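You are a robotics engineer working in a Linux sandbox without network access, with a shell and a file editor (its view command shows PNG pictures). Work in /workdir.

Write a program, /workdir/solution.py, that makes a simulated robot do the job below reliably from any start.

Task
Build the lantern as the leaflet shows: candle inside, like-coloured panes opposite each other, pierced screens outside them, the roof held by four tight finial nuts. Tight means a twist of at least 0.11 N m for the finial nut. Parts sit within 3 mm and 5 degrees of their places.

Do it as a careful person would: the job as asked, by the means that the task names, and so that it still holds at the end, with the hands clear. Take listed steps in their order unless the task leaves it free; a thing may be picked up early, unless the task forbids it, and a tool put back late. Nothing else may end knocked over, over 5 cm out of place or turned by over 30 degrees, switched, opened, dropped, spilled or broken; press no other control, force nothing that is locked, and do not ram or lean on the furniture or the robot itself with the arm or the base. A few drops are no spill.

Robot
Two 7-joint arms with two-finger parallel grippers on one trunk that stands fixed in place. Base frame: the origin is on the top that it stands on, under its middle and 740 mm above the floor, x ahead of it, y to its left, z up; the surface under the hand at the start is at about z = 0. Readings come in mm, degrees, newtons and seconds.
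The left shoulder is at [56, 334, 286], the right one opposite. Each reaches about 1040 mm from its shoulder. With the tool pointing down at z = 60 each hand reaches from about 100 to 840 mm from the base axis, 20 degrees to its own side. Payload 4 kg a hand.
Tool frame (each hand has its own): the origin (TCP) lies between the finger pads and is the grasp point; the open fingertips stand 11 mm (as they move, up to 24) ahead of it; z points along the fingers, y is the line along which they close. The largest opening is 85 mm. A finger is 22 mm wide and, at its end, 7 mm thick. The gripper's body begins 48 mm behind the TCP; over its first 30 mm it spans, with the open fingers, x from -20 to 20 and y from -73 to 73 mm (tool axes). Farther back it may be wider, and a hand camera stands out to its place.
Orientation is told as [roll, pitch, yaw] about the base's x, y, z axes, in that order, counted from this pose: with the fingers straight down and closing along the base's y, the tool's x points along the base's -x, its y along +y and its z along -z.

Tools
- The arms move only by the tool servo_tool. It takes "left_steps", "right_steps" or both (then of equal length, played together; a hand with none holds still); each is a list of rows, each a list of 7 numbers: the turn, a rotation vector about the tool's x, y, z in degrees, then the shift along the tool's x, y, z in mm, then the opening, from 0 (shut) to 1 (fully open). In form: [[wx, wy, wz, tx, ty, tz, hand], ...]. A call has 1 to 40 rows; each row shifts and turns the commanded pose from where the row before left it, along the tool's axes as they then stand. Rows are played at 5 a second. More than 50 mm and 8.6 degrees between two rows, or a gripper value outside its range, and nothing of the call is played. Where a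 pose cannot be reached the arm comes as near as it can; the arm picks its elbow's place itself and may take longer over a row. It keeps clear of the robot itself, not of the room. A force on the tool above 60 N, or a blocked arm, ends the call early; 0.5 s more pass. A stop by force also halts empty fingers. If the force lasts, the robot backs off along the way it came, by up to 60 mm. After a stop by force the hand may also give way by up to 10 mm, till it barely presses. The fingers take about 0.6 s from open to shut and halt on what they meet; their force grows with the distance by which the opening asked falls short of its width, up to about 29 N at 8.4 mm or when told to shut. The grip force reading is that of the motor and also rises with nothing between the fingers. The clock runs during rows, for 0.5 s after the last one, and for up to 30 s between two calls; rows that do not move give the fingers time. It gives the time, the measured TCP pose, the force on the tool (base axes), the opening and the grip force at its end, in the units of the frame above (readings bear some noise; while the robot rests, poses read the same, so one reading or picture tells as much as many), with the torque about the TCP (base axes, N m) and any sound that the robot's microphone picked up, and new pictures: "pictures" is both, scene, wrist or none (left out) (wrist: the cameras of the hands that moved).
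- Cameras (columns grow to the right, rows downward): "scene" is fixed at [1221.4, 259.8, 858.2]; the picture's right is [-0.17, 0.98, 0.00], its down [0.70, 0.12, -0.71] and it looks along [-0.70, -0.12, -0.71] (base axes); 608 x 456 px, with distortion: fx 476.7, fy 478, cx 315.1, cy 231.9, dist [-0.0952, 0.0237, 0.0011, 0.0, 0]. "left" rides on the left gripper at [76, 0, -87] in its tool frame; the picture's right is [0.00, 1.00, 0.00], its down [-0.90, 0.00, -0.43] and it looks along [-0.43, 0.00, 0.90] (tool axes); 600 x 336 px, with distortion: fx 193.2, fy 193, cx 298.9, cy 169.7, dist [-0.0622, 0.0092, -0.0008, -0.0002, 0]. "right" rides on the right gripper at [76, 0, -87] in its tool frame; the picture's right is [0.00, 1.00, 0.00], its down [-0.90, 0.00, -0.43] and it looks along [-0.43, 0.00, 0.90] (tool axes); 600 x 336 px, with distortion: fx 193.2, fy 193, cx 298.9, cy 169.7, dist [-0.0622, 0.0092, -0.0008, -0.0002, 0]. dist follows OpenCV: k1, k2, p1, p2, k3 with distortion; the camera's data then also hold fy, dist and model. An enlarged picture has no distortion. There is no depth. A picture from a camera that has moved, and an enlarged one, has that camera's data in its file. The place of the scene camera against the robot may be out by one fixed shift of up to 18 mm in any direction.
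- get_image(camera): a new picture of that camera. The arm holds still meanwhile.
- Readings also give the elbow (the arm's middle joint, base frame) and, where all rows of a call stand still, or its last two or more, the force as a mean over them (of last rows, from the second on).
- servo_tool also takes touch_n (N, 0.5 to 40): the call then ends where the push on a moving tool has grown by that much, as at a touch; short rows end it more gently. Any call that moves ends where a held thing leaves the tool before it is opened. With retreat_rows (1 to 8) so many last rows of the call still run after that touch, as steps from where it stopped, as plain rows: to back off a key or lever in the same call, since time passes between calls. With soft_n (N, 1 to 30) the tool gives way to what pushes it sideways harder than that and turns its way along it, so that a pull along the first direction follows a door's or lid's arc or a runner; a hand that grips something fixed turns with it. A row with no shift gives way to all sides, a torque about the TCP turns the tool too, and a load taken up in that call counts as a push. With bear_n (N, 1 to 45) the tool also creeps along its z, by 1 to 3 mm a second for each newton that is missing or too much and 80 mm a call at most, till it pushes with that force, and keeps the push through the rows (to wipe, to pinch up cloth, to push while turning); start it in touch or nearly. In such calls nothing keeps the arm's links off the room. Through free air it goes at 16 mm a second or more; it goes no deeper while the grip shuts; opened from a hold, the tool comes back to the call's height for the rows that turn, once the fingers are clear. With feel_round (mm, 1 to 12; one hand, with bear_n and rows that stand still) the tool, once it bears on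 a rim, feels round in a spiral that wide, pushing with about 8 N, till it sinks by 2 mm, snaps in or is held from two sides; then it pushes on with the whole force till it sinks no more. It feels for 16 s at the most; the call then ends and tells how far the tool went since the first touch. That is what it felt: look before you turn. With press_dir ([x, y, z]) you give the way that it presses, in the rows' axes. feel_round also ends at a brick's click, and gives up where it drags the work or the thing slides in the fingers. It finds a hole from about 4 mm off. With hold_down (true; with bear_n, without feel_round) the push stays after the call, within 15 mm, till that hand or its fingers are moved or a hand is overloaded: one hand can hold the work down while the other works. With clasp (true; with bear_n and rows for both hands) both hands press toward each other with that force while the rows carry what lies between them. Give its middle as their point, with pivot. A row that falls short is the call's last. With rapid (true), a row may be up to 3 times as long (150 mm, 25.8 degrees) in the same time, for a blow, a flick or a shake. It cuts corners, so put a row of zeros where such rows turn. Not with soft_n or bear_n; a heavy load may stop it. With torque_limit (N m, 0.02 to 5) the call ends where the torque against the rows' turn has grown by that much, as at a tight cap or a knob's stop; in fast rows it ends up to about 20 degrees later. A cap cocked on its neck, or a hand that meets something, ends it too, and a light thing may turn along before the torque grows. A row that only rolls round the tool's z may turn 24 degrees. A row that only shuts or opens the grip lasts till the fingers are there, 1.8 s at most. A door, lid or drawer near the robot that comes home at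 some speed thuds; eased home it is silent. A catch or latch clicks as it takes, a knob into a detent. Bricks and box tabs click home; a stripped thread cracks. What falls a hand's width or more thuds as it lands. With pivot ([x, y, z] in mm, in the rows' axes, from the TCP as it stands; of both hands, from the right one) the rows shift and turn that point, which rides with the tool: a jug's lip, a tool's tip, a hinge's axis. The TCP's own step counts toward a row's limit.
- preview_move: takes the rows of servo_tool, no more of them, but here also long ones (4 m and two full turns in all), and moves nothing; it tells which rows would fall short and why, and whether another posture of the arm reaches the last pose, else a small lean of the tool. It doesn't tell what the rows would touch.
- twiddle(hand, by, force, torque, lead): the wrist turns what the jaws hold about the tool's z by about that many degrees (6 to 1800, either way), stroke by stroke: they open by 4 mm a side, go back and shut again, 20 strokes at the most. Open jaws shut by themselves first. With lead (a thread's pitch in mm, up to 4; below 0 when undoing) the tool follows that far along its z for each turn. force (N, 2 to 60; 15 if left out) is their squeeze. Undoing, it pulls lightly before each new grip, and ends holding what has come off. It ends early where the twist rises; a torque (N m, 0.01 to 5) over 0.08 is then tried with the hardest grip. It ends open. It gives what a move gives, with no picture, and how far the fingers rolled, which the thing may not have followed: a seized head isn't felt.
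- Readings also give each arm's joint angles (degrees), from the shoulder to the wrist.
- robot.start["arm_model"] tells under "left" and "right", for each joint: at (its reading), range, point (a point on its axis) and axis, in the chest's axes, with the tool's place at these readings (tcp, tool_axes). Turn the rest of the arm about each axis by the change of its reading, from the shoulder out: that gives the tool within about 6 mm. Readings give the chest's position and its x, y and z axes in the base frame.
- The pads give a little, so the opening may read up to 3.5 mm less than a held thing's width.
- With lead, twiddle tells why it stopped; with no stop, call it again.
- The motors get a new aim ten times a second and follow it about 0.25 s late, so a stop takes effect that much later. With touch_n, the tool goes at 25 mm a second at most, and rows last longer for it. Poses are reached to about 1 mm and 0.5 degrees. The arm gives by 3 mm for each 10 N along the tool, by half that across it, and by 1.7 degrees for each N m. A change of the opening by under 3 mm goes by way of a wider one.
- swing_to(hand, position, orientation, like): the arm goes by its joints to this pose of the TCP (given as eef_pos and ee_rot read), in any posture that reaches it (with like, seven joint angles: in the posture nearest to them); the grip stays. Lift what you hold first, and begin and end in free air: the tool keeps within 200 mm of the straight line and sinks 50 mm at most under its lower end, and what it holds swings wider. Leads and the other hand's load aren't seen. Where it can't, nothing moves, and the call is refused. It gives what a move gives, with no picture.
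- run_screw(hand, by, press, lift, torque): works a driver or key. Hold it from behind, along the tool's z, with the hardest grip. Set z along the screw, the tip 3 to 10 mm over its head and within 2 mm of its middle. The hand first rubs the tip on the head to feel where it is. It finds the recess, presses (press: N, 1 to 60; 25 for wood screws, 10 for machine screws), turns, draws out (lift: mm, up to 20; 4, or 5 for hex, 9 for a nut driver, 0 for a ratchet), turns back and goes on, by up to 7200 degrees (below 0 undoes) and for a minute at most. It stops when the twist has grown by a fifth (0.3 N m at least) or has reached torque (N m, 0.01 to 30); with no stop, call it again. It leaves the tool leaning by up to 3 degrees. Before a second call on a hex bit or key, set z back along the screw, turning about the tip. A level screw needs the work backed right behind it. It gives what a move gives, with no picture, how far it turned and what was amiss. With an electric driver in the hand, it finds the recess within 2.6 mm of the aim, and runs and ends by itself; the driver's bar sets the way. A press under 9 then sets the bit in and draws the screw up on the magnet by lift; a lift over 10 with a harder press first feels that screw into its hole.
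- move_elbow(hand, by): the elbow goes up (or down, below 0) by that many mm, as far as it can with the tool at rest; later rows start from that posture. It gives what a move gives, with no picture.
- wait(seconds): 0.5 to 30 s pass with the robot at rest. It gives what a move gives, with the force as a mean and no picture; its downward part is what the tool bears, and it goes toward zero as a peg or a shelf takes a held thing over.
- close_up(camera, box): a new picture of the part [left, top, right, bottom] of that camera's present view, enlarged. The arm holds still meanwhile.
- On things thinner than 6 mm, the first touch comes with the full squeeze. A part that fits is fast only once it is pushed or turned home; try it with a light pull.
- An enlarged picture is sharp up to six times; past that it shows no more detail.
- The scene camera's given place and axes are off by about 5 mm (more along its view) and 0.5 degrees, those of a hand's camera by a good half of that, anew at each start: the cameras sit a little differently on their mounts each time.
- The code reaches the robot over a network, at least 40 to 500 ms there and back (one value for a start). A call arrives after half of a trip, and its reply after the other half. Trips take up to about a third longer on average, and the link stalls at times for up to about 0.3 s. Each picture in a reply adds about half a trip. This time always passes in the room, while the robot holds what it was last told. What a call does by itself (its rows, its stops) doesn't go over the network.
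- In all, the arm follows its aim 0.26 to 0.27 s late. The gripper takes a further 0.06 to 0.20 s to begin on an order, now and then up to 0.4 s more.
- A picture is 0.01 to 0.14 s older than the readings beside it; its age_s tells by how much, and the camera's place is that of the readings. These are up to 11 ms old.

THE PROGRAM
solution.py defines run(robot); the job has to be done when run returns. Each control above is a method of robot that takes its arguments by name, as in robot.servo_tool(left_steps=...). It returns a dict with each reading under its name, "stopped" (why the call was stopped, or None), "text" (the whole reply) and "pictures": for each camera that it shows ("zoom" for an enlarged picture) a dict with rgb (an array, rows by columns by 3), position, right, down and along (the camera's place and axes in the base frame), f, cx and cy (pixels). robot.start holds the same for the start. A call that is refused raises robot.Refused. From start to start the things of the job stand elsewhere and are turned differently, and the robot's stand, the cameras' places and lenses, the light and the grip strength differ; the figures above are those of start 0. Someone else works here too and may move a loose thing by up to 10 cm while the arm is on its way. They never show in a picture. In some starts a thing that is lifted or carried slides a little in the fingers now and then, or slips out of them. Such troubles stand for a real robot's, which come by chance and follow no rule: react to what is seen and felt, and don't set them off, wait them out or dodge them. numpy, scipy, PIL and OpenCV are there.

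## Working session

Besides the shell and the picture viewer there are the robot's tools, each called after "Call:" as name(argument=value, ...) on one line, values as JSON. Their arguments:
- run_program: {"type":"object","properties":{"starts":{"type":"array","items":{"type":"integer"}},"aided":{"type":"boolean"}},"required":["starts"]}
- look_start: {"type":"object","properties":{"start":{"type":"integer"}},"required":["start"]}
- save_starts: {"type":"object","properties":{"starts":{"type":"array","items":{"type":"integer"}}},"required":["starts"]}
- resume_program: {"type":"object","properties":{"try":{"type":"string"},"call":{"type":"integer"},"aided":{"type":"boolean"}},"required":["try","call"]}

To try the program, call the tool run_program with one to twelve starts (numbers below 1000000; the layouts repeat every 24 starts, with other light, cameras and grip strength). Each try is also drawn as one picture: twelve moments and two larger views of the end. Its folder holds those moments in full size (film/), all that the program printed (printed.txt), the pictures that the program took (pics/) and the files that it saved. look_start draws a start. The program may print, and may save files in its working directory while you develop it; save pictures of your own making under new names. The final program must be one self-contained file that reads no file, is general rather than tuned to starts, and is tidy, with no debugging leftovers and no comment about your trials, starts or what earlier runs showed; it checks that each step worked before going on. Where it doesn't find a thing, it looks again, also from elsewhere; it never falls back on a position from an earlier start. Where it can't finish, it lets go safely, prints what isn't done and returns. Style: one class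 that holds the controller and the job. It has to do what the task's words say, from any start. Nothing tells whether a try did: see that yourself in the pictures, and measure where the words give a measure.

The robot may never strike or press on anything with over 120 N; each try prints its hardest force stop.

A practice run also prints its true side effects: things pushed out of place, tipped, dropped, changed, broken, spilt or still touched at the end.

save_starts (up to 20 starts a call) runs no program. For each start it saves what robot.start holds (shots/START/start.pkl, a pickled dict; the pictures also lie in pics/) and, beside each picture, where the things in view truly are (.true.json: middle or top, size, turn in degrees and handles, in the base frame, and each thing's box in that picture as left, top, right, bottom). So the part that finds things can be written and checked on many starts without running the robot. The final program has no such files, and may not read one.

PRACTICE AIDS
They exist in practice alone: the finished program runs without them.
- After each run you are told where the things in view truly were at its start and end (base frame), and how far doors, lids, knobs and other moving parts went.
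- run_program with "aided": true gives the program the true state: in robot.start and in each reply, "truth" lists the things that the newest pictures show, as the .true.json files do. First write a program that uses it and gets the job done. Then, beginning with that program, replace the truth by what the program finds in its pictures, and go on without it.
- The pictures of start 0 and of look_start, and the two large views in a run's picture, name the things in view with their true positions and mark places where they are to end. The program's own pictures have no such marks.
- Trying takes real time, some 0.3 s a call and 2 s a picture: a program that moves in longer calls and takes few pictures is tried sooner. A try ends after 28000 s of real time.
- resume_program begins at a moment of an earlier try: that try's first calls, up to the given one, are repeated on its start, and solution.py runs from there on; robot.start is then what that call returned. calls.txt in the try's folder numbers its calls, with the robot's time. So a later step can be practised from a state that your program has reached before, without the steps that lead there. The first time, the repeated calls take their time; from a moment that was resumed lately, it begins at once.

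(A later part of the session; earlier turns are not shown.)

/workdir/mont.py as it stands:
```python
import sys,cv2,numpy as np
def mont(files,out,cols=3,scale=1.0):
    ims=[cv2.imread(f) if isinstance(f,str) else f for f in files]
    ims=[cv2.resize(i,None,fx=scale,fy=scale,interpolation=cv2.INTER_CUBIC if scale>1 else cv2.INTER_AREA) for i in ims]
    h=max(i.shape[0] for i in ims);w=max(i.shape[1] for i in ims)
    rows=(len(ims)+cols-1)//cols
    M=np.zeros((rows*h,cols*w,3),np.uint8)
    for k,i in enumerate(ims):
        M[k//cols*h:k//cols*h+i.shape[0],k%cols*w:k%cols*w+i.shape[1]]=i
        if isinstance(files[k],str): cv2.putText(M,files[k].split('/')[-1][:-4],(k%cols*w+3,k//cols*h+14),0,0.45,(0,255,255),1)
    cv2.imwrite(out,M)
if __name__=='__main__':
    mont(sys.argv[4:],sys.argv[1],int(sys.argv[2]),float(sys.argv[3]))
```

```bash
cd /workdir && cat src/b_motion.py src/c_vision.py
```

```text
class LanternBuilder:
    def __init__(self, robot):
        self.robot = robot
        self.reading = dict(robot.start)
        self.aim = {hand: self.tool(hand) for hand in SIDE}
        self.trust = {hand: 1 for hand in SIDE}
        self.opening = {hand: FULL_OPENING for hand in SIDE}
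        self.mount = {hand: MOUNT for hand in SIDE}
        self.lens = {hand: robot.start["pictures"][hand] for hand in SIDE}
        self.shoulder = {
            hand: np.add(robot.start["chest position"],
                         robot.start["arm_model"][hand]["point"][0] * (1 - UP))
            for hand in SIDE}
        self.ceiling = 330
        self.load = {hand: None for hand in SIDE}
        self.calibrated = set()
        self.things, self.vacant, self.leaflet, self.frame = [], [], np.zeros((0, 3)), None

    # ---- Moving the arms ----

    def tool(self, hand):
        """The measured pose of a tool."""
        turn = Rotation.from_euler("xyz", self.reading[hand + "_ee_rot"], degrees=True)
        return pose(self.reading[hand + "_eef_pos"], turn.as_rotvec(degrees=True)) @ HANG

    def width(self, hand):
        return self.reading[hand + "_opening"]

    def note(self, hand, reply, weight=None):
        """Takes in a reply. Rows count from the commanded pose, which no reading
        tells: it is tracked by a weighted mean of the readings, begun anew after
        a call that moves the tool by itself."""
        self.reading.update(reply)
        error = inv(self.aim[hand]) @ self.tool(hand)
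        if weight is None or "out of reach" in reply["text"] or norm(place_of(error)) > 12:
            self.trust[hand], weight = 0, 0.3
        if weight:
            self.trust[hand] = 0.85 * self.trust[hand] + weight
            gain = weight / self.trust[hand]
            self.aim[hand] = self.aim[hand] @ pose(place_of(error) * gain, turn_of(error) * gain)
        return reply

    def play(self, hand, path, rest=1, **options):
        """Moves a tool through poses; tells whether it got to the end unstopped."""
        path = list(path)
        path += [path[-1] if path else self.aim[hand]] * rest
        for first in range(0, len(path), 40):
            poses = [self.aim[hand], *path[first:first + 40]]
            steps = [inv(a) @ b for a, b in zip(poses, poses[1:])]
            rows = [[*turn_of(step).tolist(), *place_of(step).tolist(),
                     float(self.opening[hand] / FULL_OPENING)] for step in steps]
            reply = self.robot.servo_tool(**{hand + "_steps": rows}, **options)
            self.reading.update(reply)
            pace = max(norm(row[3:6]) for row in rows)
            self.aim[hand] = poses[-1]
            if reply["stopped"]:
                line = unit(place_of(poses[-1]) - place_of(poses[0]))
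                short = (place_of(self.tool(hand)) - place_of(poses[-1])) @ line
                self.aim[hand] = pose(line * short) @ poses[-1]
                self.note(hand, reply, 0 if "touch_n" in options else None)
                self.check_load(hand)
                return False
            weight = 0 if pace < 0.1 else 1 if "touch_n" in options else 1 / (1 + (pace / 15) ** 2)
            self.note(hand, reply, None if "bear_n" in options else weight)
        return True

    def check_load(self, hand):
        thing = self.load[hand]
        if thing and self.width(hand) < 0.45 * GRIPS[thing.kind][0]:
            self.load[hand] = None
            raise RuntimeError(f"the {thing.kind} slipped out of the fingers")

    def move(self, hand, goal, pace=30, **options):
        """Moves a tool straight to a pose, by so many mm a row."""
        start = self.aim[hand]
        step, turn = place_of(inv(start) @ goal), turn_of(inv(start) @ goal)
        count = int(max(norm(step) / pace, norm(turn) / 8)) + 1
        parts = np.arange(1, count + 1) / count
        return self.play(hand, [start @ pose(step * t, turn * t) for t in parts], **options)

    def rise(self, hand, by, **options):
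        return self.move(hand, shift(z=by) @ self.aim[hand], **options)

    def grip(self, hand, opening):
        """Opens or shuts the fingers, and gives the width that they come to."""
        self.opening[hand] = opening
        self.play(hand, [], rest=3)
        return self.width(hand)

    def limbs(self, hand, where):
        """The elbow and the wrist at a tool pose, in the usual elbow-up posture."""
        shoulder = self.shoulder[hand]
        wrist = carry(where, (0, 0, -WRIST))
        span, line = norm(wrist - shoulder), unit(wrist - shoulder)
        along = min(UPPER_ARM, (UPPER_ARM ** 2 - FOREARM ** 2 + span ** 2) / (2 * span))
        out = SIDE[hand] * unit(np.cross(UP, line))
        up = unit(unit(UP - line[2] * line) + 0.35 * out)
        return shoulder + along * line + np.sqrt(UPPER_ARM ** 2 - along ** 2) * up, wrist

    def twist(self, hand, where):
        """The turn of the last joint at a tool pose."""
        elbow, wrist = self.limbs(hand, where)
        return bearing((wrist - elbow) @ where[:3, :3])

    def slack(self, hand, where):
        """How much reach is left at a tool pose."""
        return REACH - norm(carry(where, (0, 0, -WRIST)) - self.shoulder[hand])

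    def within_reach(self, hand, where, pivot):
        """Leans a tool pose outwards about a point, as far as its reach calls for."""
        axis = unit(np.cross(pivot - self.shoulder[hand], UP))
        for _ in range(120):
            if self.slack(hand, where) >= 0:
                break
            where = swing(pivot, axis / 2) @ where
        return where

    def travel(self, hand, goal):
        """Goes up till the hand and its load clear everything, then across and down to a pose."""
        start, thing, hang = self.aim[hand], self.load[hand], FINGERTIP
        if thing:
            bulk = carry(inv(thing.hold), PARTS[thing.kind].bulk)
            hang = max(hang, *(-(bulk @ where[2, :3]).min() for where in (start, goal)))
        begin, end = place_of(start), place_of(goal)
        joint = -SIDE[hand] * self.reading[hand + "_joint angles"][6]
        first = joint + wrap(self.twist(hand, start) - joint)
        last = self.twist(hand, goal)
        over = [np.r_[place[:2], max(place[2], self.ceiling + hang)] for place in (begin, end)]
        stations = [(*begin, 0), (*over[0], 0), (*over[1], 1), (*end, 1)]
        path = [start]
        for a, b in zip(stations, stations[1:]):
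            previous = path[-1]
            for *place, part in np.linspace(a, b, 121)[1:]:
                axis = unit((1 - part) * start[:3, 2] + part * goal[:3, 2])
                bend = np.degrees(np.arccos(np.clip(axis @ start[:3, 2], -1, 1)))
                where = pose(place, unit(np.cross(start[:3, 2], axis)) * bend) @ pose(-begin) @ start
                where = self.within_reach(hand, where, np.array(place))
                where = where @ spin(self.twist(hand, where) - first - part * (last - first))
                step = inv(path[-1]) @ where
                if norm(place_of(step)) > 45 or np.trace(step) < 2 + 2 * np.cos(np.radians(8)):
                    path.append(previous)
                previous = where
            if norm(previous - path[-1]) > 0.01:
                path.append(previous)
        if not self.play(hand, path[1:], rest=2):
            raise RuntimeError(f"the {hand} arm was stopped on its way")
        if norm(place_of(inv(goal) @ self.tool(hand))) > 12:
            raise RuntimeError(f"the {hand} arm could not get to {end.round()}")

    def park(self, hand):
        """Takes an arm up, out of the other one's way, and into its usual posture."""
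        place = self.shoulder[hand] + ((380, 70, 90) if hand == "left" else (280, -40, 90))
        self.travel(hand, pose(place) @ spin(180) @ HANG)
        usual = [0, 0, 0, 95, 0, 85, 0]
        if np.abs(np.subtract(self.reading[hand + "_joint angles"], usual)).max() > 50:
            self.note(hand, self.robot.swing_to(
                hand=hand, position=place.tolist(), orientation=[0, 0, 180], like=usual))

    # ---- Taking pictures ----

    def snap(self, hand, centre, size):
        """An enlarged picture of a ball of that radius, as a hand's camera sees it now."""
        lens, tool = self.lens[hand], self.tool(hand)
        ball = np.add(centre, size * unit(np.array(list(product((-1, 0, 1), repeat=3)), float)))
        seen = carry(inv(tool @ self.mount[hand]), ball)
        flat = np.clip(seen[:, :2] / np.maximum(seen[:, 2:], 1), -1.7, 1.7)
        square = (flat ** 2).sum(1, keepdims=True)
        flat *= 1 + square * (lens["dist"][0] + square * lens["dist"][1])
        pixels = flat * lens["f"] + (lens["cx"], lens["cy"])
        limit = np.array(lens["rgb"].shape[1::-1])
        half = np.minimum(np.ptp(pixels, axis=0) / 2, limit / 2)
        half = limit * max(*(half / limit), 1 / 12)
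        middle = np.clip((pixels.min(0) + pixels.max(0)) / 2, half, limit - half)
        box = np.r_[middle - half, middle + half].round().astype(int).tolist()
        picture = self.robot.close_up(camera=hand, box=box)["pictures"]["zoom"]
        return SimpleNamespace(hand=hand, tool=tool, width=self.width(hand), rgb=np.asarray(picture["rgb"]),
                               load=self.load[hand] and SimpleNamespace(**vars(self.load[hand])),
                               focus=picture["f"], middle=np.array([picture["cx"], picture["cy"]]))

    def view_from(self, hand, eye, twist=0):
        """Takes a hand's camera to a place, to look down from there."""
        yaw = bearing(eye - self.shoulder[hand]) + 180 + twist
        where = pose(eye) @ spin(yaw) @ HANG @ pose(-place_of(MOUNT))
        self.opening[hand] = FULL_OPENING
        self.travel(hand, self.within_reach(hand, where, eye))

    # ---- Reading pictures ----

    def project(self, view, points):
        seen = carry(inv(view.tool @ self.mount[view.hand]), points)
        return seen[..., :2] / np.maximum(seen[..., 2:], 1) * view.focus + view.middle

    def eye(self, view):
        return place_of(view.tool @ self.mount[view.hand])

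    @staticmethod
    def tint(view, colour=None):
        """How much each pixel is of a colour, from 0 to 1; without one, its log brightness."""
        if not hasattr(view, "tints"):
            rgb = cv2.GaussianBlur(view.rgb.astype(np.float32), (0, 0), 0.8)
            red, green, blue = np.log(rgb + 4).transpose(2, 0, 1)
            warm, yellow = red - green, green - blue
            excess = {"brass": np.minimum(yellow - 0.6 * warm - 0.36, 0.63 - warm),
                      "white": np.minimum(np.minimum(0.09 - warm, 0.2 - yellow), blue - 4.4),
                      "orange": np.minimum(warm - 0.63, yellow),
                      "purple": -0.3 - yellow,
                      "yellow": (yellow - 0.5) / 2.5,
                      "steel": (0.45 - warm - yellow) / 3}
            view.tints = {name: np.clip(0.5 + value / 0.16, 0, 1) for name, value in excess.items()}
            view.tints["glass"] = view.tints["orange"] + view.tints["purple"]
            view.tints[None] = np.log(rgb + 20)
        return view.tints[colour]

    def share(self, views, colour, points):
        """At each point, the share of the views that show a colour there."""
        total, count = 0, 0.6
        for view in views:
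            tint = self.tint(view, colour)
            pixels = self.project(view, points).astype(np.float32)
            shown, seen = (cv2.remap(image, pixels, None, cv2.INTER_LINEAR)
                           for image in (tint, np.ones_like(tint)))
            total, count = total + shown, count + seen
        return total / count

    def spot(self, views, kind, others):
        """Yields rough poses where a survey shows a kind of part, the likeliest first."""
        model = PARTS[kind]
        scores, yaws = np.full(TABLE.shape[:2], -1.0), np.zeros(TABLE.shape[:2])
        for signs in model.signs:
            maps = [self.share(views, colour, TABLE + UP * points[0, 2]) for colour, points, _ in signs]
            for yaw in [0] if model.tilts else range(0, model.period, 4):
                score = np.zeros_like(scores)
                for shares, (_, points, weight) in zip(maps, signs):
                    for step in (carry(spin(yaw), points)[:, :2] / CELL).round().astype(int):
                        score += np.roll(shares, -step, (0, 1)) * (weight / len(points))
                yaws[score > scores] = yaw
                scores = np.maximum(scores, score)
        taken = [carry(other.pose, PARTS[other.kind].bulk) for other in others]
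        taken += [self.leaflet, *[block(90, 90, 0, 1) + place for place in self.shoulder.values()]]
        while True:
            cells = ((np.concatenate(taken) - TABLE[0, 0])[:, :2] / CELL).round().astype(int)
            mask = np.zeros(scores.shape, bool)
            mask[tuple(np.clip(cells, 0, np.array(scores.shape) - 1).T)] = True
            scores[binary_dilation(mask, iterations=5)] = -1
            best = np.unravel_index(scores.argmax(), scores.shape)
            self.last_score = scores[best]
            if scores[best] < 0.25:
                return
            where = pose(TABLE[best] + UP * model.level) @ spin(yaws[best])
            taken = [carry(where, model.bulk)]
            yield where

    def spot_leaflet(self, views):
        """Points that fill the room over the largest white patch of the table."""
        white = binary_opening(self.share(views, "white", TABLE) > 0.5, iterations=2)
        labels, count = label(white)
        patch = np.zeros(white.shape, np.uint8)
        if count:
            cells = np.argwhere(labels == np.bincount(labels[white]).argmax())
            cv2.fillConvexPoly(patch, cv2.convexHull(cells[:, ::-1].astype(np.int32)), 1)
        feet = TABLE[::2, ::2][patch[::2, ::2] > 0]
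        return np.concatenate([feet + UP * height for height in np.linspace(0, 265, 16)])

    def hidden(self, view, kind):
        """The pixels in which the fingers or their load hide a kind of part."""
        reach = FINGERTIP - 12.5 * (view.width / FULL_OPENING) ** 2
        finger = np.concatenate([oblong(12, 4.5, reach + 1) + (0, view.width / 2 + 3.5, 0),
                                 oblong(12, 9, -20) + (0, view.width / 2 + 8, 0), oblong(20, 30, -48) + (0, 43, 0)])
        bodies = [finger, finger * (1, -1, 1)]
        if view.load and view.load.kind != kind:
            bodies.append(carry(inv(view.load.hold), PARTS[view.load.kind].bulk))
        mask = np.zeros(view.rgb.shape[:2], np.uint8)
        for body in bodies:
            pixels = np.clip(self.project(view, carry(view.tool, body)), -9000, 9000).astype(np.int32)
            cv2.fillConvexPoly(mask, cv2.convexHull(pixels), 1)
        return mask

    def outline(self, view, kind, where):
        """Points on the edges that a part shows (in its own axes), and the normals to them in the picture."""
        model = PARTS[kind]
        pieces = model.edges[model.edges[:, 0, 2] < carry(inv(where), self.eye(view))[2]]
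        if len(model.body):
            corners = self.project(view, carry(where, model.body)).astype(np.float32)
            hull = cv2.convexHull(corners, returnPoints=False).ravel()
            pieces = np.concatenate([pieces, dashes(model.body[hull], model.size[0] / 12)])
        ends = self.project(view, carry(where, pieces))
        inside = ((ends > 3) & (ends < np.array(view.rgb.shape[1::-1]) - 4)).all((1, 2))
        ends, pieces = ends[inside], pieces[inside]
        shown = self.hidden(view, kind)[tuple(ends[:, 0, ::-1].astype(int).T)] == 0
        return pieces[shown].mean(1), unit(ends[shown, 1] - ends[shown, 0])[:, ::-1] * (1, -1)

    def gauge(self, view, kind, where):
        """Pixels to the mm at a part."""
        seen = carry(inv(view.tool @ self.mount[view.hand]) @ where, UP * PARTS[kind].size[2] * 0.7)
        return view.focus / max(seen[2], 50)

    @staticmethod
    def contrast(image, pixels, normals):
        """The step in a picture across rows of points; in a tint, only a step down counts."""
        inner, outer = (cv2.remap(image, (pixels + way * normals).astype(np.float32), None,
                                  cv2.INTER_LINEAR, borderMode=cv2.BORDER_REPLICATE) for way in (-1, 1))
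        return norm(inner - outer, axis=-1) if image.ndim == 3 else np.maximum(inner - outer, 0)

    def search(self, views, kind, poses, shifts, step):
        """Of some poses, each moved by some shifts, the one whose edges the pictures show best."""
        scores = np.zeros((len(poses), len(shifts)))
        for view in views:
            reach = max(1, 0.6 * step * self.gauge(view, kind, poses[0]))
            image = cv2.GaussianBlur(self.tint(view, PARTS[kind].colour), (0, 0), 0.6 * reach)
            for score, where in zip(scores, poses):
                points, normals = self.outline(view, kind, where)
                if len(points):
                    pixels = self.project(view, carry(where, points) + shifts[:, None])
                    score += np.tanh(2 * self.contrast(image, pixels, normals * reach)).sum(1) / (len(points) + 5)
        best, nudge = np.unravel_index(scores.argmax(), scores.shape)
        return pose(shifts[nudge]) @ poses[best]

    def trace(self, view, kind, where, reach):
        """Where the picture has a part's edges, up to so many mm from where they are expected."""
        points, normals = self.outline(view, kind, where)
        if not len(points):
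            return points, normals, normals, 0
        gauge = self.gauge(view, kind, where)
        offsets = np.linspace(-1, 1, 41) * (reach * gauge + 0.5)
        pixels = self.project(view, carry(where, points)) + offsets[:, None, None] * normals
        steps = self.contrast(self.tint(view, PARTS[kind].colour), pixels, normals * max(0.8, 0.25 * gauge))
        best = steps.argmax(0)
        found = (steps.max(0) > 0.1) & (best > 0) & (best < 40)
        return points[found], normals[found] / gauge, pixels[best, range(len(best))][found], len(points)

    def fit(self, views, kind, where, free, calibrate=False, reaches=(2.5, 1.5, 1, 0.8)):
        """Fits a part's pose to the edges in the pictures, and with calibrate the camera's
        mount too. free names the shifts (0 to 2) and turns (3 to 5) that it may take."""
        hand, free = views[0].hand, list(free) + list(range(6, 12)) * calibrate
        for reach in reaches:
            traces = [self.trace(view, kind, where, reach) for view in views]
            centre, mount = carry(where, UP * PARTS[kind].size[2] / 2), self.mount[hand]

            def moved(values):
                change = np.zeros(12)
                change[free] = values
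                self.mount[hand] = mount @ pose(change[6:9], change[9:])
                return pose(change[:3]) @ swing(centre, change[3:6]) @ where

            def misses(values):
                trial = moved(values)
                return np.concatenate([0.05 * values] + [
                    ((self.project(view, carry(trial, points)) - pixels) * normals).sum(1)
                    for view, (points, normals, pixels, _) in zip(views, traces)])

            where = moved(least_squares(misses, np.zeros(len(free)), loss="cauchy", f_scale=reach / 4,
                                        xtol=1e-3, ftol=1e-4).x)
        return where

    def match(self, view, kind, where):
        """The share of a part's edges that a picture shows where a pose puts them."""
        points, normals, pixels, count = self.trace(view, kind, where, 2)
        misses = ((self.project(view, carry(where, points)) - pixels) * normals).sum(1)
        return (np.abs(misses) < 0.8).sum() / (count + 5)
```

```bash
cd /workdir && cat src/d_find.py src/e_handle.py
```

```text
    # ---- Finding things ----

    def sweep(self, hand, centres):
        """Pictures of the table from high over some places."""
        views = []
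        for centre in centres:
            out = (centre - self.shoulder[hand]) * (1 - UP)
            eye = centre * (1 - UP) - unit(out) * (norm(out) - 500) / 6 + 470 * UP
            self.view_from(hand, eye)
            views.append(self.snap(hand, centre * (1 - UP), 190))
        return views

    def fan(self, hand, turn=0):
        return [self.shoulder[hand] + radius * heading(SIDE[hand] * (angle + turn)) for radius, angle in FAN]

    @staticmethod
    def resting(kind, place, tilt, yaw):
        """The pose of a round part that rests on a place."""
        where = spin(yaw) @ pitch(tilt) @ shift(z=-PARTS[kind].size[2] / 2 if tilt > 45 else 0)
        return pose(place - UP * carry(where, PARTS[kind].body)[:, 2].min()) @ where

    @staticmethod
    def middle(thing):
        return carry(thing.pose, UP * PARTS[thing.kind].size[2] / 2)

    @staticmethod
    def freedoms(thing, views):
        """The ways in which a thing's pose can differ, and these views can tell."""
        model = PARTS[thing.kind]
        rises = len(views) > 1 and (model.tilts or thing.kind == "roof")
        turns = not len(model.body) or tilt_of(thing.pose) > 45
        return [0, 1] + [2] * bool(rises) + [5] * bool(turns)

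    def snap_at(self, hand, thing, margin):
        size = PARTS[thing.kind].size
        if size[2] > 100:
            return self.snap(hand, carry(thing.pose, UP * min(size[2] - 10, 149)), 0.55 * size[0] + margin)
        return self.snap(hand, self.middle(thing), 0.62 * size.max() + margin)

    def inspect(self, hand, thing):
        """Looks at a thing from near by and fits its pose; tells whether it is there."""
        kind, model, centre = thing.kind, PARTS[thing.kind], self.middle(thing) * (1 - UP)
        views = []
        for twist, out, aside, height in STATIONS.get(kind, NEAR):
            eye = centre + carry(spin(bearing(centre - self.shoulder[hand]) + twist), (out, aside, height))
            self.view_from(hand, eye, twist)
            views.append(self.snap_at(hand, thing, 12))
        if model.tilts:
            poses = [self.resting(kind, centre, tilt, yaw)
                     for tilt in model.tilts for yaw in (range(0, 360, 15) if tilt else [0])]
            step, shifts = 3, lattice(span(21, 3), span(21, 3), (0, BOARD))
        else:
            step = 1 if kind in SHEETS else 2.5
            poses = [thing.pose @ spin(angle) for angle in span(7, 1.2)]
            shifts = lattice(span(6 * step, step), span(6 * step, step), (0,))
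        found = SimpleNamespace(kind=kind, pose=self.search(views, kind, poses, shifts, step))
        mount, calibrate = self.mount[hand], kind == "frame" and hand not in self.calibrated
        found.pose = self.fit(views, kind, found.pose, self.freedoms(found, views), calibrate,
                              (2 * step, 1.5 * step, step, 1.2, 0.8))
        if kind == "candle" and tilt_of(found.pose) > 45:
            ends = [found.pose, found.pose @ shift(z=65) @ pitch(180)]
            found.pose = max(ends, key=lambda end: self.share(
                views, "brass", carry(end, lattice((0,), (-1, 1), range(70, 82, 2)))[None]).mean())
        if min(self.match(view, kind, found.pose) for view in views) < (0.2 if kind == "rack" else 0.35):
            self.mount[hand] = mount
            return False
        if calibrate:
            self.calibrated.add(hand)
        if not model.tilts:
            turn = bearing(thing.pose[:, 0]) - bearing(found.pose[:, 0])
            found.pose = found.pose @ spin(turn - wrap(turn, model.period))
        thing.pose, thing.views = found.pose, views
        return True

    def find(self, hand, thing):
        """Finds a thing where it was last seen, or else round there, or else anywhere on the table."""
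        if self.inspect(hand, thing):
            return
        last, others = thing.pose, [other for other in self.things if other is not thing]
        around = self.middle(thing) + circle(80, 0, 4)
        for centres, reach in ((around, 180), (self.fan(hand, -4), 2000), (self.fan(hand, 6), 2000)):
            spots = self.spot(self.sweep(hand, centres), thing.kind, others)
            for where in islice((spot for spot in spots if norm(place_of(spot - last)) < reach), 2):
                turn = bearing(last[:, 0]) - bearing(where[:, 0])
                thing.pose = where @ spin(turn - wrap(turn, PARTS[thing.kind].period))
                if self.inspect(hand, thing):
                    return
        thing.pose = last
        raise RuntimeError(f"the {thing.kind} was not found")

    def confirm(self, hand, thing, slack=4):
        """Takes a last look at a thing from where the hand is; tells whether it is still there."""
        kind, view = thing.kind, self.snap_at(hand, thing, 10)
        where = self.search([view], kind, [thing.pose], lattice(span(slack, 1), span(slack, 1), (0,)), 1.2)
        where = self.fit([view], kind, where, self.freedoms(thing, [view]), reaches=(1.5, 1, 0.8))
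        if self.match(view, kind, where) < 0.3:
            return False
        if thing.views and thing is not self.frame and norm(place_of(where - thing.pose)) < 2.5:
            views = [*thing.views, view]
            where = self.fit(views, kind, where, self.freedoms(thing, views), reaches=(1.5, 1, 0.8))
        thing.pose = where
        return True

    # ---- Taking and putting things ----

    @staticmethod
    def grasp(height, lean=0, depth=0):
        """A tool pose in a part's axes: the pads meet the part's axis at a height, so far past the TCP."""
        return shift(z=height) @ pitch(lean) @ HANG @ shift(z=-depth)

    def obstacles(self, but):
        points = [carry(thing.pose, PARTS[thing.kind].bulk) for thing in self.things if thing is not but]
        return cKDTree(np.concatenate([*points, self.leaflet]))

    def strain(self, hand, where, obstacles, opening=None):
        """How near a tool pose and the way to it come to the arm's limits and to other things."""
        hover = where @ shift(z=-APPROACH)
        reach = min(self.slack(hand, where), self.slack(hand, hover) + 5)
        if reach < 0 or abs(where[2, 1]) > 0.1 or where[2, 2] > -0.4:
            return np.inf
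        elbow, wrist = self.limbs(hand, where)
        forearm = unit(wrist - elbow)
        along = forearm @ where[:3, 2]
        outward = (forearm - along * where[:3, 2]) @ unit((wrist - self.shoulder[hand]) * (1 - UP))
        balls = HAND
        if opening:
            balls = np.concatenate([balls, [(x, side * (opening / 2 + y), z, radius) for side in (-1, 1)
                                            for x, y, z, radius in FINGER]])
        centres = np.array([carry(where @ shift(z=-back), balls[:, :3]) for back in (0, APPROACH / 2, APPROACH)])
        gaps = obstacles.query(centres, distance_upper_bound=80)[0] - balls[:, 3]
        margins = np.array([reach / 20, (145 - abs(self.twist(hand, where))) / 90, (along + 0.35) / 0.3,
                            (outward - 0.15) / 0.25, gaps.min() / 15,
                            (centres[0, :len(HAND), 2] - HAND[:, 3] - BOARD).min() / 15])
        return (np.maximum(1 - margins, 0) ** 2).sum() if margins.min() > 0 else np.inf

    def choose(self, hand, thing, holds, targets):
        """Of some holds, each with a cost, the easiest by which to take a thing and to put it at
        a target. Gives the thing's like pose that it counts from, the hold and the target, or None."""
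        obstacles, opening = self.obstacles(thing), GRIPS[thing.kind][1]
        sources = [thing.pose @ spin(angle) for angle in range(0, 360, PARTS[thing.kind].period)]
        best, way = np.inf, None
        for hold, cost in sorted(holds, key=lambda option: option[1]):
            takes = [self.strain(hand, source @ hold, obstacles, opening)
                     + self.scrape(thing, source, hold) for source in sources]
            cost += min(takes)
            if cost < best:
                puts = [self.strain(hand, target @ hold, obstacles) + self.scrape(thing, target, hold)
                        + min(tilt_of(target) % 88, 30) / 20 for target in targets] or [0]
                if cost + min(puts) < best:
                    best = cost + min(puts)
                    way = sources[np.argmin(takes)], hold, (targets or [None])[np.argmin(puts)]
        return way

    @staticmethod
    def scrape(thing, where, hold):
        """How near the fingertips come to what a round thing rests on."""
        if not PARTS[thing.kind].tilts:
            return 0
        gap = carry(where @ hold, oblong(11, 0, FINGERTIP))[:, 2].min() - carry(where, PARTS[thing.kind].body)[:, 2].min()
        return max(1 - gap / 4, 0) ** 2 if gap > 0.5 else np.inf

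    def take(self, hand, thing, way):
        """Picks a thing up in a chosen way."""
        if way is None:
            raise RuntimeError(f"the {thing.kind} can't be taken where it is")
        thing.pose, hold, _ = way
        width, self.opening[hand] = GRIPS[thing.kind]
        self.travel(hand, thing.pose @ hold @ shift(z=-APPROACH))
        if not self.confirm(hand, thing):
            raise RuntimeError(f"the {thing.kind} has been moved")
        goal = thing.pose @ hold
        self.move(hand, goal @ shift(z=8 - APPROACH), pace=8)
        if not self.move(hand, goal, pace=4, touch_n=5):
            self.move(hand, self.aim[hand] @ shift(z=-1.5))
        if norm(place_of(self.tool(hand) - goal)) > 9 or abs(self.grip(hand, 0) - width) > 1.2 + width / 15:
            self.grip(hand, GRIPS[thing.kind][1])
            self.move(hand, goal @ shift(z=-APPROACH), pace=10)
            raise RuntimeError(f"the fingers missed the {thing.kind}")
        self.seize(hand, thing)
        if tilt_of(thing.pose) < 20 and thing.kind in ("roof", "nut"):
            self.vacant.append(place_of(thing.pose))
        self.rise(hand, 30, pace=8)

    def seize(self, hand, thing):
        """Notes a thing as held: the pads have centred and squared it between them."""
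        held = inv(self.tool(hand)) @ thing.pose
        axis = held[:3, 2] * (1, 0, 1)
        held = swing(carry(held, UP * place_of(inv(held))[2]),
                     np.degrees(np.cross(held[:3, 2], unit(axis)))) @ held
        if thing.kind in SHEETS:
            held = held @ spin(wrap(bearing(inv(held)[:, 0]), 180))
        thing.hold = inv(shift(y=-held[1, 3]) @ held)
        self.load[hand] = thing

    def lower(self, hand, seat, near=14, force=5):
        """Lowers the load onto a seat till it touches, and gives how far above the seat that is."""
        goal = seat @ self.load[hand].hold
        if self.aim[hand][2, 3] < goal[2, 3] + near + 2 or self.move(
                hand, shift(z=near) @ goal, pace=5, touch_n=force):
            self.move(hand, shift(z=-4) @ goal, pace=1.5, touch_n=force)
        return self.tool(hand)[2, 3] - goal[2, 3]

    def release(self, hand, opening, back=APPROACH):
        """Lets go of the load and draws the fingers away from it."""
        thing, self.load[hand] = self.load[hand], None
        thing.pose, thing.views = self.tool(hand) @ inv(thing.hold), []
        self.grip(hand, opening)
        self.move(hand, self.aim[hand] @ shift(z=-back), pace=10)

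    def set_down(self, hand, seat):
        """Carries the load to a place on the table and leaves it there."""
        thing = self.load[hand]
        self.travel(hand, shift(z=40) @ seat @ thing.hold)
        self.lower(hand, seat)
        self.release(hand, GRIPS[thing.kind][1])

    def bring(self, hand, seats, height, back=0):
        """Carries the load over the frame, its foot at a height and so far back from the camera, and
        sees where the frame is. Gives the easiest of some seats, which are in the frame's axes."""
        other = "left" if hand == "right" else "right"
        hold = self.load[hand].hold
        for _ in range(3):
            obstacles = self.obstacles(None)
            seat = min(seats, key=lambda seat: (self.strain(hand, self.frame.pose @ seat @ hold, obstacles),
                                                abs(self.twist(hand, self.frame.pose @ seat @ hold))))
            goal = shift(z=height - seat[2, 3]) @ self.frame.pose @ seat @ hold
            self.travel(hand, pose(-back * goal[:3, 0]) @ goal)
            if self.confirm(hand, self.frame):
                return self.frame.pose @ seat
            self.park(hand)
            self.find(other, self.frame)
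            self.park(other)
        raise RuntimeError("the frame can't be made out")
```

```bash
cd /workdir && cat src/f_job.py src/trace.py; cat show.py
```

```text
    # ---- The job ----

    def first(self, kind):
        return next(thing for thing in self.things if thing.kind == kind)

    def survey(self):
        """Finds the parts roughly, then the frame and the rack exactly."""
        for hand in ("right", "left"):
            self.park(hand)
        self.ceiling, views = 175, []
        for turn in (0, -6, 6):
            views += self.sweep("left", self.fan("left", turn))
            self.things, self.leaflet = [], self.spot_leaflet(views)
            for kind, count in KIT.items():
                self.things += [SimpleNamespace(kind=kind, pose=where, views=[])
                                for where in islice(self.spot(views, kind, self.things), count)]
            if len(self.things) == sum(KIT.values()):
                break
        else:
            raise RuntimeError("some parts were not found")
        self.frame = self.first("frame")
        self.find("left", self.frame)
        self.park("left")
        self.find("right", self.frame)
        rack = self.first("rack")
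        self.find("right", rack)
        self.things.remove(rack)
        for slot in SLOTS:
            where = rack.pose @ pose(slot)
            face = carry(where, lattice(span(36, 12), (0,), (70, 100)))[None]
            kind = max(SHEETS, key=lambda kind: self.share(views + rack.views, SHEETS[kind], face).mean())
            self.things.append(SimpleNamespace(kind=kind, pose=where, views=[]))
        if [sum(thing.kind == kind for thing in self.things) for kind in SHEETS] != [2, 2, 4]:
            raise RuntimeError("the panes and screens could not be told apart")
        self.park("right")

    def pass_candle(self, candle):
        """Picks up the lying candle with the left hand, and takes it over by its top with the right."""
        holds = [(self.grasp(18, lean, 10), abs(abs(lean) - 90) / 30)
                 for lean in (*range(-120, -70, 5), *range(75, 125, 5))]
        self.take("left", candle, self.choose("left", candle, holds, []))
        meeting = pose((430, 20, 290), (45, 0, 0)) @ spin(90)
        meeting = min((meeting @ spin(angle) for angle in (0, 180)), key=lambda where: (where @ candle.hold)[2, 2])
        self.travel("left", meeting @ candle.hold)
        twin = SimpleNamespace(kind="candle", pose=self.tool("left") @ inv(candle.hold), views=[])
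        hold = min((spin(angle) @ self.grasp(68) for angle in (0, 180)), key=lambda hold: (meeting @ hold)[2, 0])
        self.opening["right"] = GRIPS["candle"][1]
        self.travel("right", twin.pose @ hold @ shift(z=-APPROACH))
        if not self.move("right", twin.pose @ hold, pace=4, touch_n=5) or abs(self.grip("right", 0) - 44) > 4:
            self.grip("right", FULL_OPENING)
            self.move("right", twin.pose @ hold @ shift(z=-APPROACH), pace=10)
            self.park("right")
            raise RuntimeError("the right hand missed the candle")
        self.release("left", 75)
        candle.pose = twin.pose @ spin(180 * (hold[1, 1] < 0))
        self.seize("right", candle)
        self.park("left")

    def set_candle(self):
        candle, hand = self.first("candle"), "left"
        seats = [shift(z=FLOOR) @ spin(angle) for angle in range(0, 360, 90)]
        self.find(hand, candle)
        if tilt_of(candle.pose) > 45:
            self.pass_candle(candle)
            hand = "right"
        else:
            holds = [(self.grasp(57, lean, 11), abs(lean) / 15) for lean in range(-30, 31, 2)]
            self.take(hand, candle, self.choose(hand, candle, holds, [self.frame.pose @ seat for seat in seats]))
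        for _ in range(3):
            seat = self.bring(hand, seats, 175)
            self.move(hand, shift(z=150) @ seat @ candle.hold, pace=5)
            if abs(self.lower(hand, seat)) < 3.5:
                break
            self.rise(hand, 175 - FLOOR, pace=15)
        else:
            raise RuntimeError("the candle does not go into its ring")
        self.release(hand, 58, 0)
        self.rise(hand, 110, pace=15)
        if not self.confirm(hand, candle) or norm(place_of(candle.pose - seat)[:2]) > 4:
            raise RuntimeError("the candle does not stand in its ring")
        self.things.remove(candle)
        self.park(hand)

    def set_sheet(self, kind, side):
        sheet, hand = self.first(kind), "right"
        slot, height = (57.9, 126) if kind == "screen" else (50.8, 114)
        seats = [spin(side) @ shift(0, slot, FLOOR) @ spin(angle) for angle in (0, 180)]
        self.find(hand, sheet)
        self.take(hand, sheet, self.choose(hand, sheet, [(self.grasp(height), 0)], []))
        drop = 24 if kind == "screen" else 0
        for nudge in ((0, 0), (0, 1.2), (0, -1.2), (2, 0), (-2, 0)):
            seat = self.bring(hand, seats, 175) @ shift(*nudge)
            self.move(hand, shift(z=156 - FLOOR) @ seat @ sheet.hold, pace=5)
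            if self.move(hand, shift(z=115) @ seat @ sheet.hold, pace=2.5, touch_n=4):
                if drop and self.move(hand, shift(z=drop) @ seat @ sheet.hold, pace=5, touch_n=10):
                    break
                if not drop and abs(self.lower(hand, seat, 6, 10)) < 3:
                    break
            self.move(hand, shift(z=175 - FLOOR) @ seat @ sheet.hold, pace=10)
        else:
            raise RuntimeError(f"the {kind} does not go into its slot")
        self.release(hand, 14, 40)
        if drop:
            self.grip(hand, 0)
            top = seat @ self.grasp(124 + FINGERTIP)
            top = top @ spin(180 * (top[:3, 0] @ self.aim[hand][:3, 0] < 0))
            if self.move(hand, shift(z=6) @ top, pace=5, touch_n=12):
                self.move(hand, shift(z=-4) @ top, pace=1.5, touch_n=6)
            if abs(self.tool(hand)[2, 3] - top[2, 3]) > 3:
                self.rise(hand, 30)
                raise RuntimeError("the screen does not sit in its slot")
        self.opening[hand] = 60
        self.rise(hand, 40)
        sheet.pose = seat
        self.things.remove(sheet)
        if not self.confirm(hand, sheet, 2):
            print(f"the {kind} can't be seen in its slot")

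    def set_roof(self):
        roof, hand = self.first("roof"), "left"
        seats = [shift(z=POST_TOP) @ spin(angle) for angle in range(0, 360, 90)]
        self.park("right")
        self.find(hand, roof)
        holds = [(self.grasp(66, lean, 12), abs(lean) / 10) for lean in range(-20, 21, 4)]
        self.take(hand, roof, self.choose(hand, roof, holds, [self.frame.pose @ seat for seat in seats]))
        for _ in range(3):
            seat = self.bring(hand, seats, 180, 45)
            view = self.snap(hand, carry(self.tool(hand) @ inv(roof.hold), (-25, 0, 0)), 75)
            held = self.fit([view], "roof", view.tool @ inv(roof.hold), range(6), reaches=(5, 3, 1.5, 1, 0.8))
            if self.match(view, "roof", held) > 0.35:
                roof.hold = inv(held) @ view.tool
            self.move(hand, shift(z=24) @ seat @ roof.hold, pace=5)
            if abs(self.lower(hand, seat, 24)) < 2.5:
                break
            self.rise(hand, 25, pace=8)
        else:
            raise RuntimeError("the roof does not go over the studs")
        self.release(hand, 50)
        self.things.remove(roof)
        self.frame.kind, self.ceiling = "lantern", 240

    def restage(self, nut):
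        """Moves a nut that lies, or stands too far off, to a vacant place: upright where it can."""
        holds = [(self.grasp(12, lean, depth), (depth - 15) / 5)
                 for lean in range(-160, 161, 4) for depth in (15, 17, 18.5, 20)]
        places = sorted(self.vacant, key=lambda place: norm(place - place_of(nut.pose)) < 30)[:3]
        for tilts in ((0, 10, -10), (88, -88)):
            targets = [self.resting("nut", place, abs(tilt), yaw) @ spin(180 * (tilt < 0))
                       for place in places for tilt in tilts for yaw in range(0, 360, 20)]
            if tilts[0]:
                targets = [target for target in targets
                           if abs(unit(place_of(target) - self.shoulder["left"]) @ target[:3, 2]) < 0.4]
            way = self.choose("left", nut, holds, targets)
            if way:
                break
        self.take("left", nut, way)
        self.set_down("left", way[2])

    def set_nut(self, post):
        hand = "left"
        nut = min((thing for thing in self.things if thing.kind == "nut"),
                  key=lambda nut: norm(place_of(nut.pose) - self.shoulder[hand]))
        seats = [pose(post + 154.5 * UP) @ spin(angle) for angle in range(0, 360, 15)]
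        for _ in range(4):
            self.find(hand, nut)
            way = self.choose(hand, nut, [(self.grasp(12, 0, 15), 0)], [])
            if way:
                break
            self.restage(nut)
        self.take(hand, nut, way)
        for _ in range(3):
            seat = self.bring(hand, seats, 200)
            stud = SimpleNamespace(kind="stud", pose=shift(z=149 - 154.5) @ seat, views=[])
            if self.confirm(hand, stud, 3):
                seat = shift(z=154.5 - 149) @ stud.pose
            self.move(hand, shift(z=16) @ seat @ nut.hold, pace=5)
            if self.lower(hand, seat, 16, 4) < 2.5:
                break
            self.rise(hand, 20, pace=8)
        else:
            raise RuntimeError("the nut does not go onto its stud")
        self.load[hand] = None
        self.things.remove(nut)
        for _ in range(6):
            reply = self.note(hand, self.robot.twiddle(hand=hand, by=1800, lead=0.8, torque=0.15))
            if "rose to the torque" in reply["text"]:
                break
        self.opening[hand] = 35
        foot = (self.tool(hand) @ inv(nut.hold))[2, 3]
        self.rise(hand, 70, pace=15)
        self.park(hand)
        if "rose to the torque" not in reply["text"] or abs(foot - 149) > 2.5:
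            raise RuntimeError("the nut did not come tight")

    def recover(self):
        """Puts back what the hands hold, and takes them out of the way."""
        for hand, thing in self.load.items():
            if thing:
                self.set_down(hand, thing.pose)

    def build(self):
        steps = [("finding the parts", self.survey), ("the candle", self.set_candle)]
        for kind, sides in (("orange pane", (0, 180)), ("purple pane", (90, 270)), ("screen", (0, 90, 180, 270))):
            steps += [(f"{kind} {number}", partial(self.set_sheet, kind, side)) for number, side in enumerate(sides, 1)]
        steps.append(("the roof", self.set_roof))
        steps += [(f"nut {number}", partial(self.set_nut, post)) for number, post in enumerate(POSTS[[0, 2, 1, 3]], 1)]
        for done, (name, step) in enumerate(steps):
            for _ in range(3):
                try:
                    step()
                    break
                except (RuntimeError, self.robot.Refused) as trouble:
                    print(f"{name}: {trouble}")
                    self.recover()
            else:
                print("Not done:", ", ".join(name for name, _ in steps[done:]))
                break
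        else:
            print("The lantern is built.")


def run(robot):
    LanternBuilder(robot).build()


# DEV TRACE (appended to the program for practice runs only)
import sys as _sys, pickle as _pk, time as _tm, traceback as _tb
np.set_printoptions(suppress=True, precision=1, linewidth=220)
def _brief(r):
    return ' | '.join(l[:220] for l in r['text'].split('\n') if l.strip() and not l.startswith(('left_','right_','chest','t:','left joints','right joints','truth','picture','zoom','Picture')))
def _ps(w):
    return f"{place_of(w)} y{bearing(w[:,0]):.1f} t{tilt_of(w):.1f}"
class _Spy:
    def __init__(s, r): s.r = r; s.start = r.start; s.Refused = r.Refused; s.last = r.start; s.n = 0
    def __getattr__(s, n):
        def f(**k):
            s.n += 1
            r = s.last = getattr(s.r, n)(**k)
            h = k.get('hand') or ('left' if 'left_steps' in k else 'right')
            if n != 'close_up':
                print(f"   #{s.n} {r['t']:.0f}s {n[:5]} {h[0]}", r[h+'_eef_pos'], r[h+'_ee_rot'], 'o', r[h+'_opening'], 'F', r[h+'_force'], 'J', np.round(r[h+'_joint angles']).astype(int), _brief(r))
            return r
        return f
class _Dev(LanternBuilder):
    log = []
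    def snap(s, hand, centre, size):
        v = super().snap(hand, centre, size); v.n = s.robot.n; v.truth = s.robot.last.get('truth', [])
        d = dict(vars(v), mount=s.mount[hand], by=[f.name for f in _tb.extract_stack()[-6:-1]]); d['rgb'] = cv2.imencode('.jpg', v.rgb[:, :, ::-1], [1, 97])[1]
        d['load'] = v.load and dict(kind=v.load.kind, hold=v.load.hold); s.log.append(d); s.view = v
        if v.load:
            w = v.tool @ inv(v.load.hold); s.versus('HELD', v.load.kind, w, v.tool)
        return v
    def versus(s, tag, kind, w, axes=np.eye(4)):
        c = carry(w, UP * PARTS[kind].size[2] / 2)
        T = [t for t in s.view.truth if kind in t['name'] and 'board' not in t['name'] and (kind != 'lantern')]
        if T:
            t = min(T, key=lambda t: norm(c - t['centre']))
            print(f'     {tag} {kind} truth-est', (t['centre'] - c) @ axes[:3, :3], 'yaw', round(wrap(t['yaw'] - bearing(w[:, 0]), PARTS[kind].period), 1), 'tilt', t['tilt'], round(tilt_of(w), 1))
    def match(s, view, kind, where):
        m = super().match(view, kind, where); print(f'     match #{view.n} {kind} {m:.2f}', _ps(where))
        [d for d in s.log if d['n'] == view.n][0].setdefault('fits', []).append((kind, where, m)); return m
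    def inspect(s, hand, thing):
        ok = super().inspect(hand, thing); print('  inspect', hand, thing.kind, ok, _ps(thing.pose)); s.versus('', thing.kind, thing.pose); return ok
    def confirm(s, hand, thing, *a, **k):
        w = thing.pose; ok = super().confirm(hand, thing, *a, **k); print('  confirm', thing.kind, ok, place_of(thing.pose - w)); s.versus('', thing.kind, thing.pose); return ok
    def choose(s, hand, thing, holds, targets):
        t = _tm.process_time(); w = super().choose(hand, thing, holds, targets)
        print('  choose', thing.kind, w and (f'take tw{s.twist(hand,w[0]@w[1]):.0f} lean{180-tilt_of(w[0]@w[1]):.0f} hold', _ps(w[1]), w[2] is not None and f'put {_ps(w[2])} tw{s.twist(hand,w[2]@w[1]):.0f} lean{180-tilt_of(w[2]@w[1]):.0f}'), f'{_tm.process_time()-t:.1f}s'); return w
    def lower(s, *a, **k):
        h = super().lower(*a, **k); print(f'  lower {h:.1f}'); return h
    def recover(s, *a, **k):
        print('TROUBLE', s.robot.n, _sys.exc_info()[1], file=_sys.__stdout__ if _OUT is None else _OUT); return super().recover(*a, **k)
for _n in ('survey', 'set_candle', 'set_sheet', 'set_roof', 'set_nut', 'restage', 'pass_candle', 'sweep'):
    def _w(s, *a, _n=_n, **k):
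        print('STEP', _n, [x for x in a if isinstance(x, (str, int))], '#', s.robot.n, f'cpu {_tm.process_time():.0f}'); return getattr(LanternBuilder, _n)(s, *a, **k)
    setattr(_Dev, _n, _w)
_OUT = None
def run(robot):
    global _OUT
    _OUT = _sys.stdout; _sys.stdout = open('out.txt', 'w', buffering=1)
    b = _Dev(_Spy(robot))
    try:
        b.build()
    except Exception:
        print(_tb.format_exc()); print(_tb.format_exc()[-900:], file=_OUT)
    finally:
        _pk.dump(b.log, open('log.pkl', 'wb')); _sys.stdout.close(); _sys.stdout = _OUT
        print(open('out.txt').read().strip().split('\n')[-1][:300], b.robot.n, 'calls')
import sys,pickle,cv2,numpy as np,glob
sys.path.insert(0,'/workdir')
from types import SimpleNamespace
from mont import mont
exec(''.join(open(f'/workdir/src/{p}.py').read()+'\n' for p in ['a_head','a2_parts','b_motion','c_vision','d_find','e_handle','f_job']))
np.set_printoptions(suppress=True,precision=2,linewidth=200)
def views(run):
    out=[]
    for d in pickle.load(open(glob.glob(f'/workdir/runs/{run}*/log.pkl')[0],'rb')):
        v=SimpleNamespace(**d); v.jpg=v.rgb; v.rgb=None; v.load=v.load and SimpleNamespace(**v.load); v.fits=d.get('fits',[]); out.append(v)
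    return out
def ready(v):
    if v.rgb is None: v.rgb=cv2.imdecode(v.jpg,1)[:,:,::-1].copy()
    b=LanternBuilder.__new__(LanternBuilder); b.mount={h:v.mount for h in SIDE}; return b
def draw(v,fits=None,text=''):
    b=ready(v); im=v.rgb[:,:,::-1].copy()
    for k,w,m in (v.fits if fits is None else fits):
        p,n=b.outline(v,k,w)
        for u in b.project(v,carry(w,p)): cv2.circle(im,(int(u[0]*16),int(u[1]*16)),14,(0,255,0),-1,cv2.LINE_AA,4)
        text+=f' {k} {m:.2f}'
    cv2.putText(im,f'{v.n} {text}',(4,16),0,.55,(0,255,255),1); return im
if __name__=='__main__':
    V=views(sys.argv[1]); sel=sys.argv[4:]
    W=[v for v in V if str(v.n) in sel or any(k in sel for k,_,_ in v.fits)]
    mont([draw(v) for v in W[:24]],'/workdir/pics/m.png',int(sys.argv[2]),float(sys.argv[3]))
```

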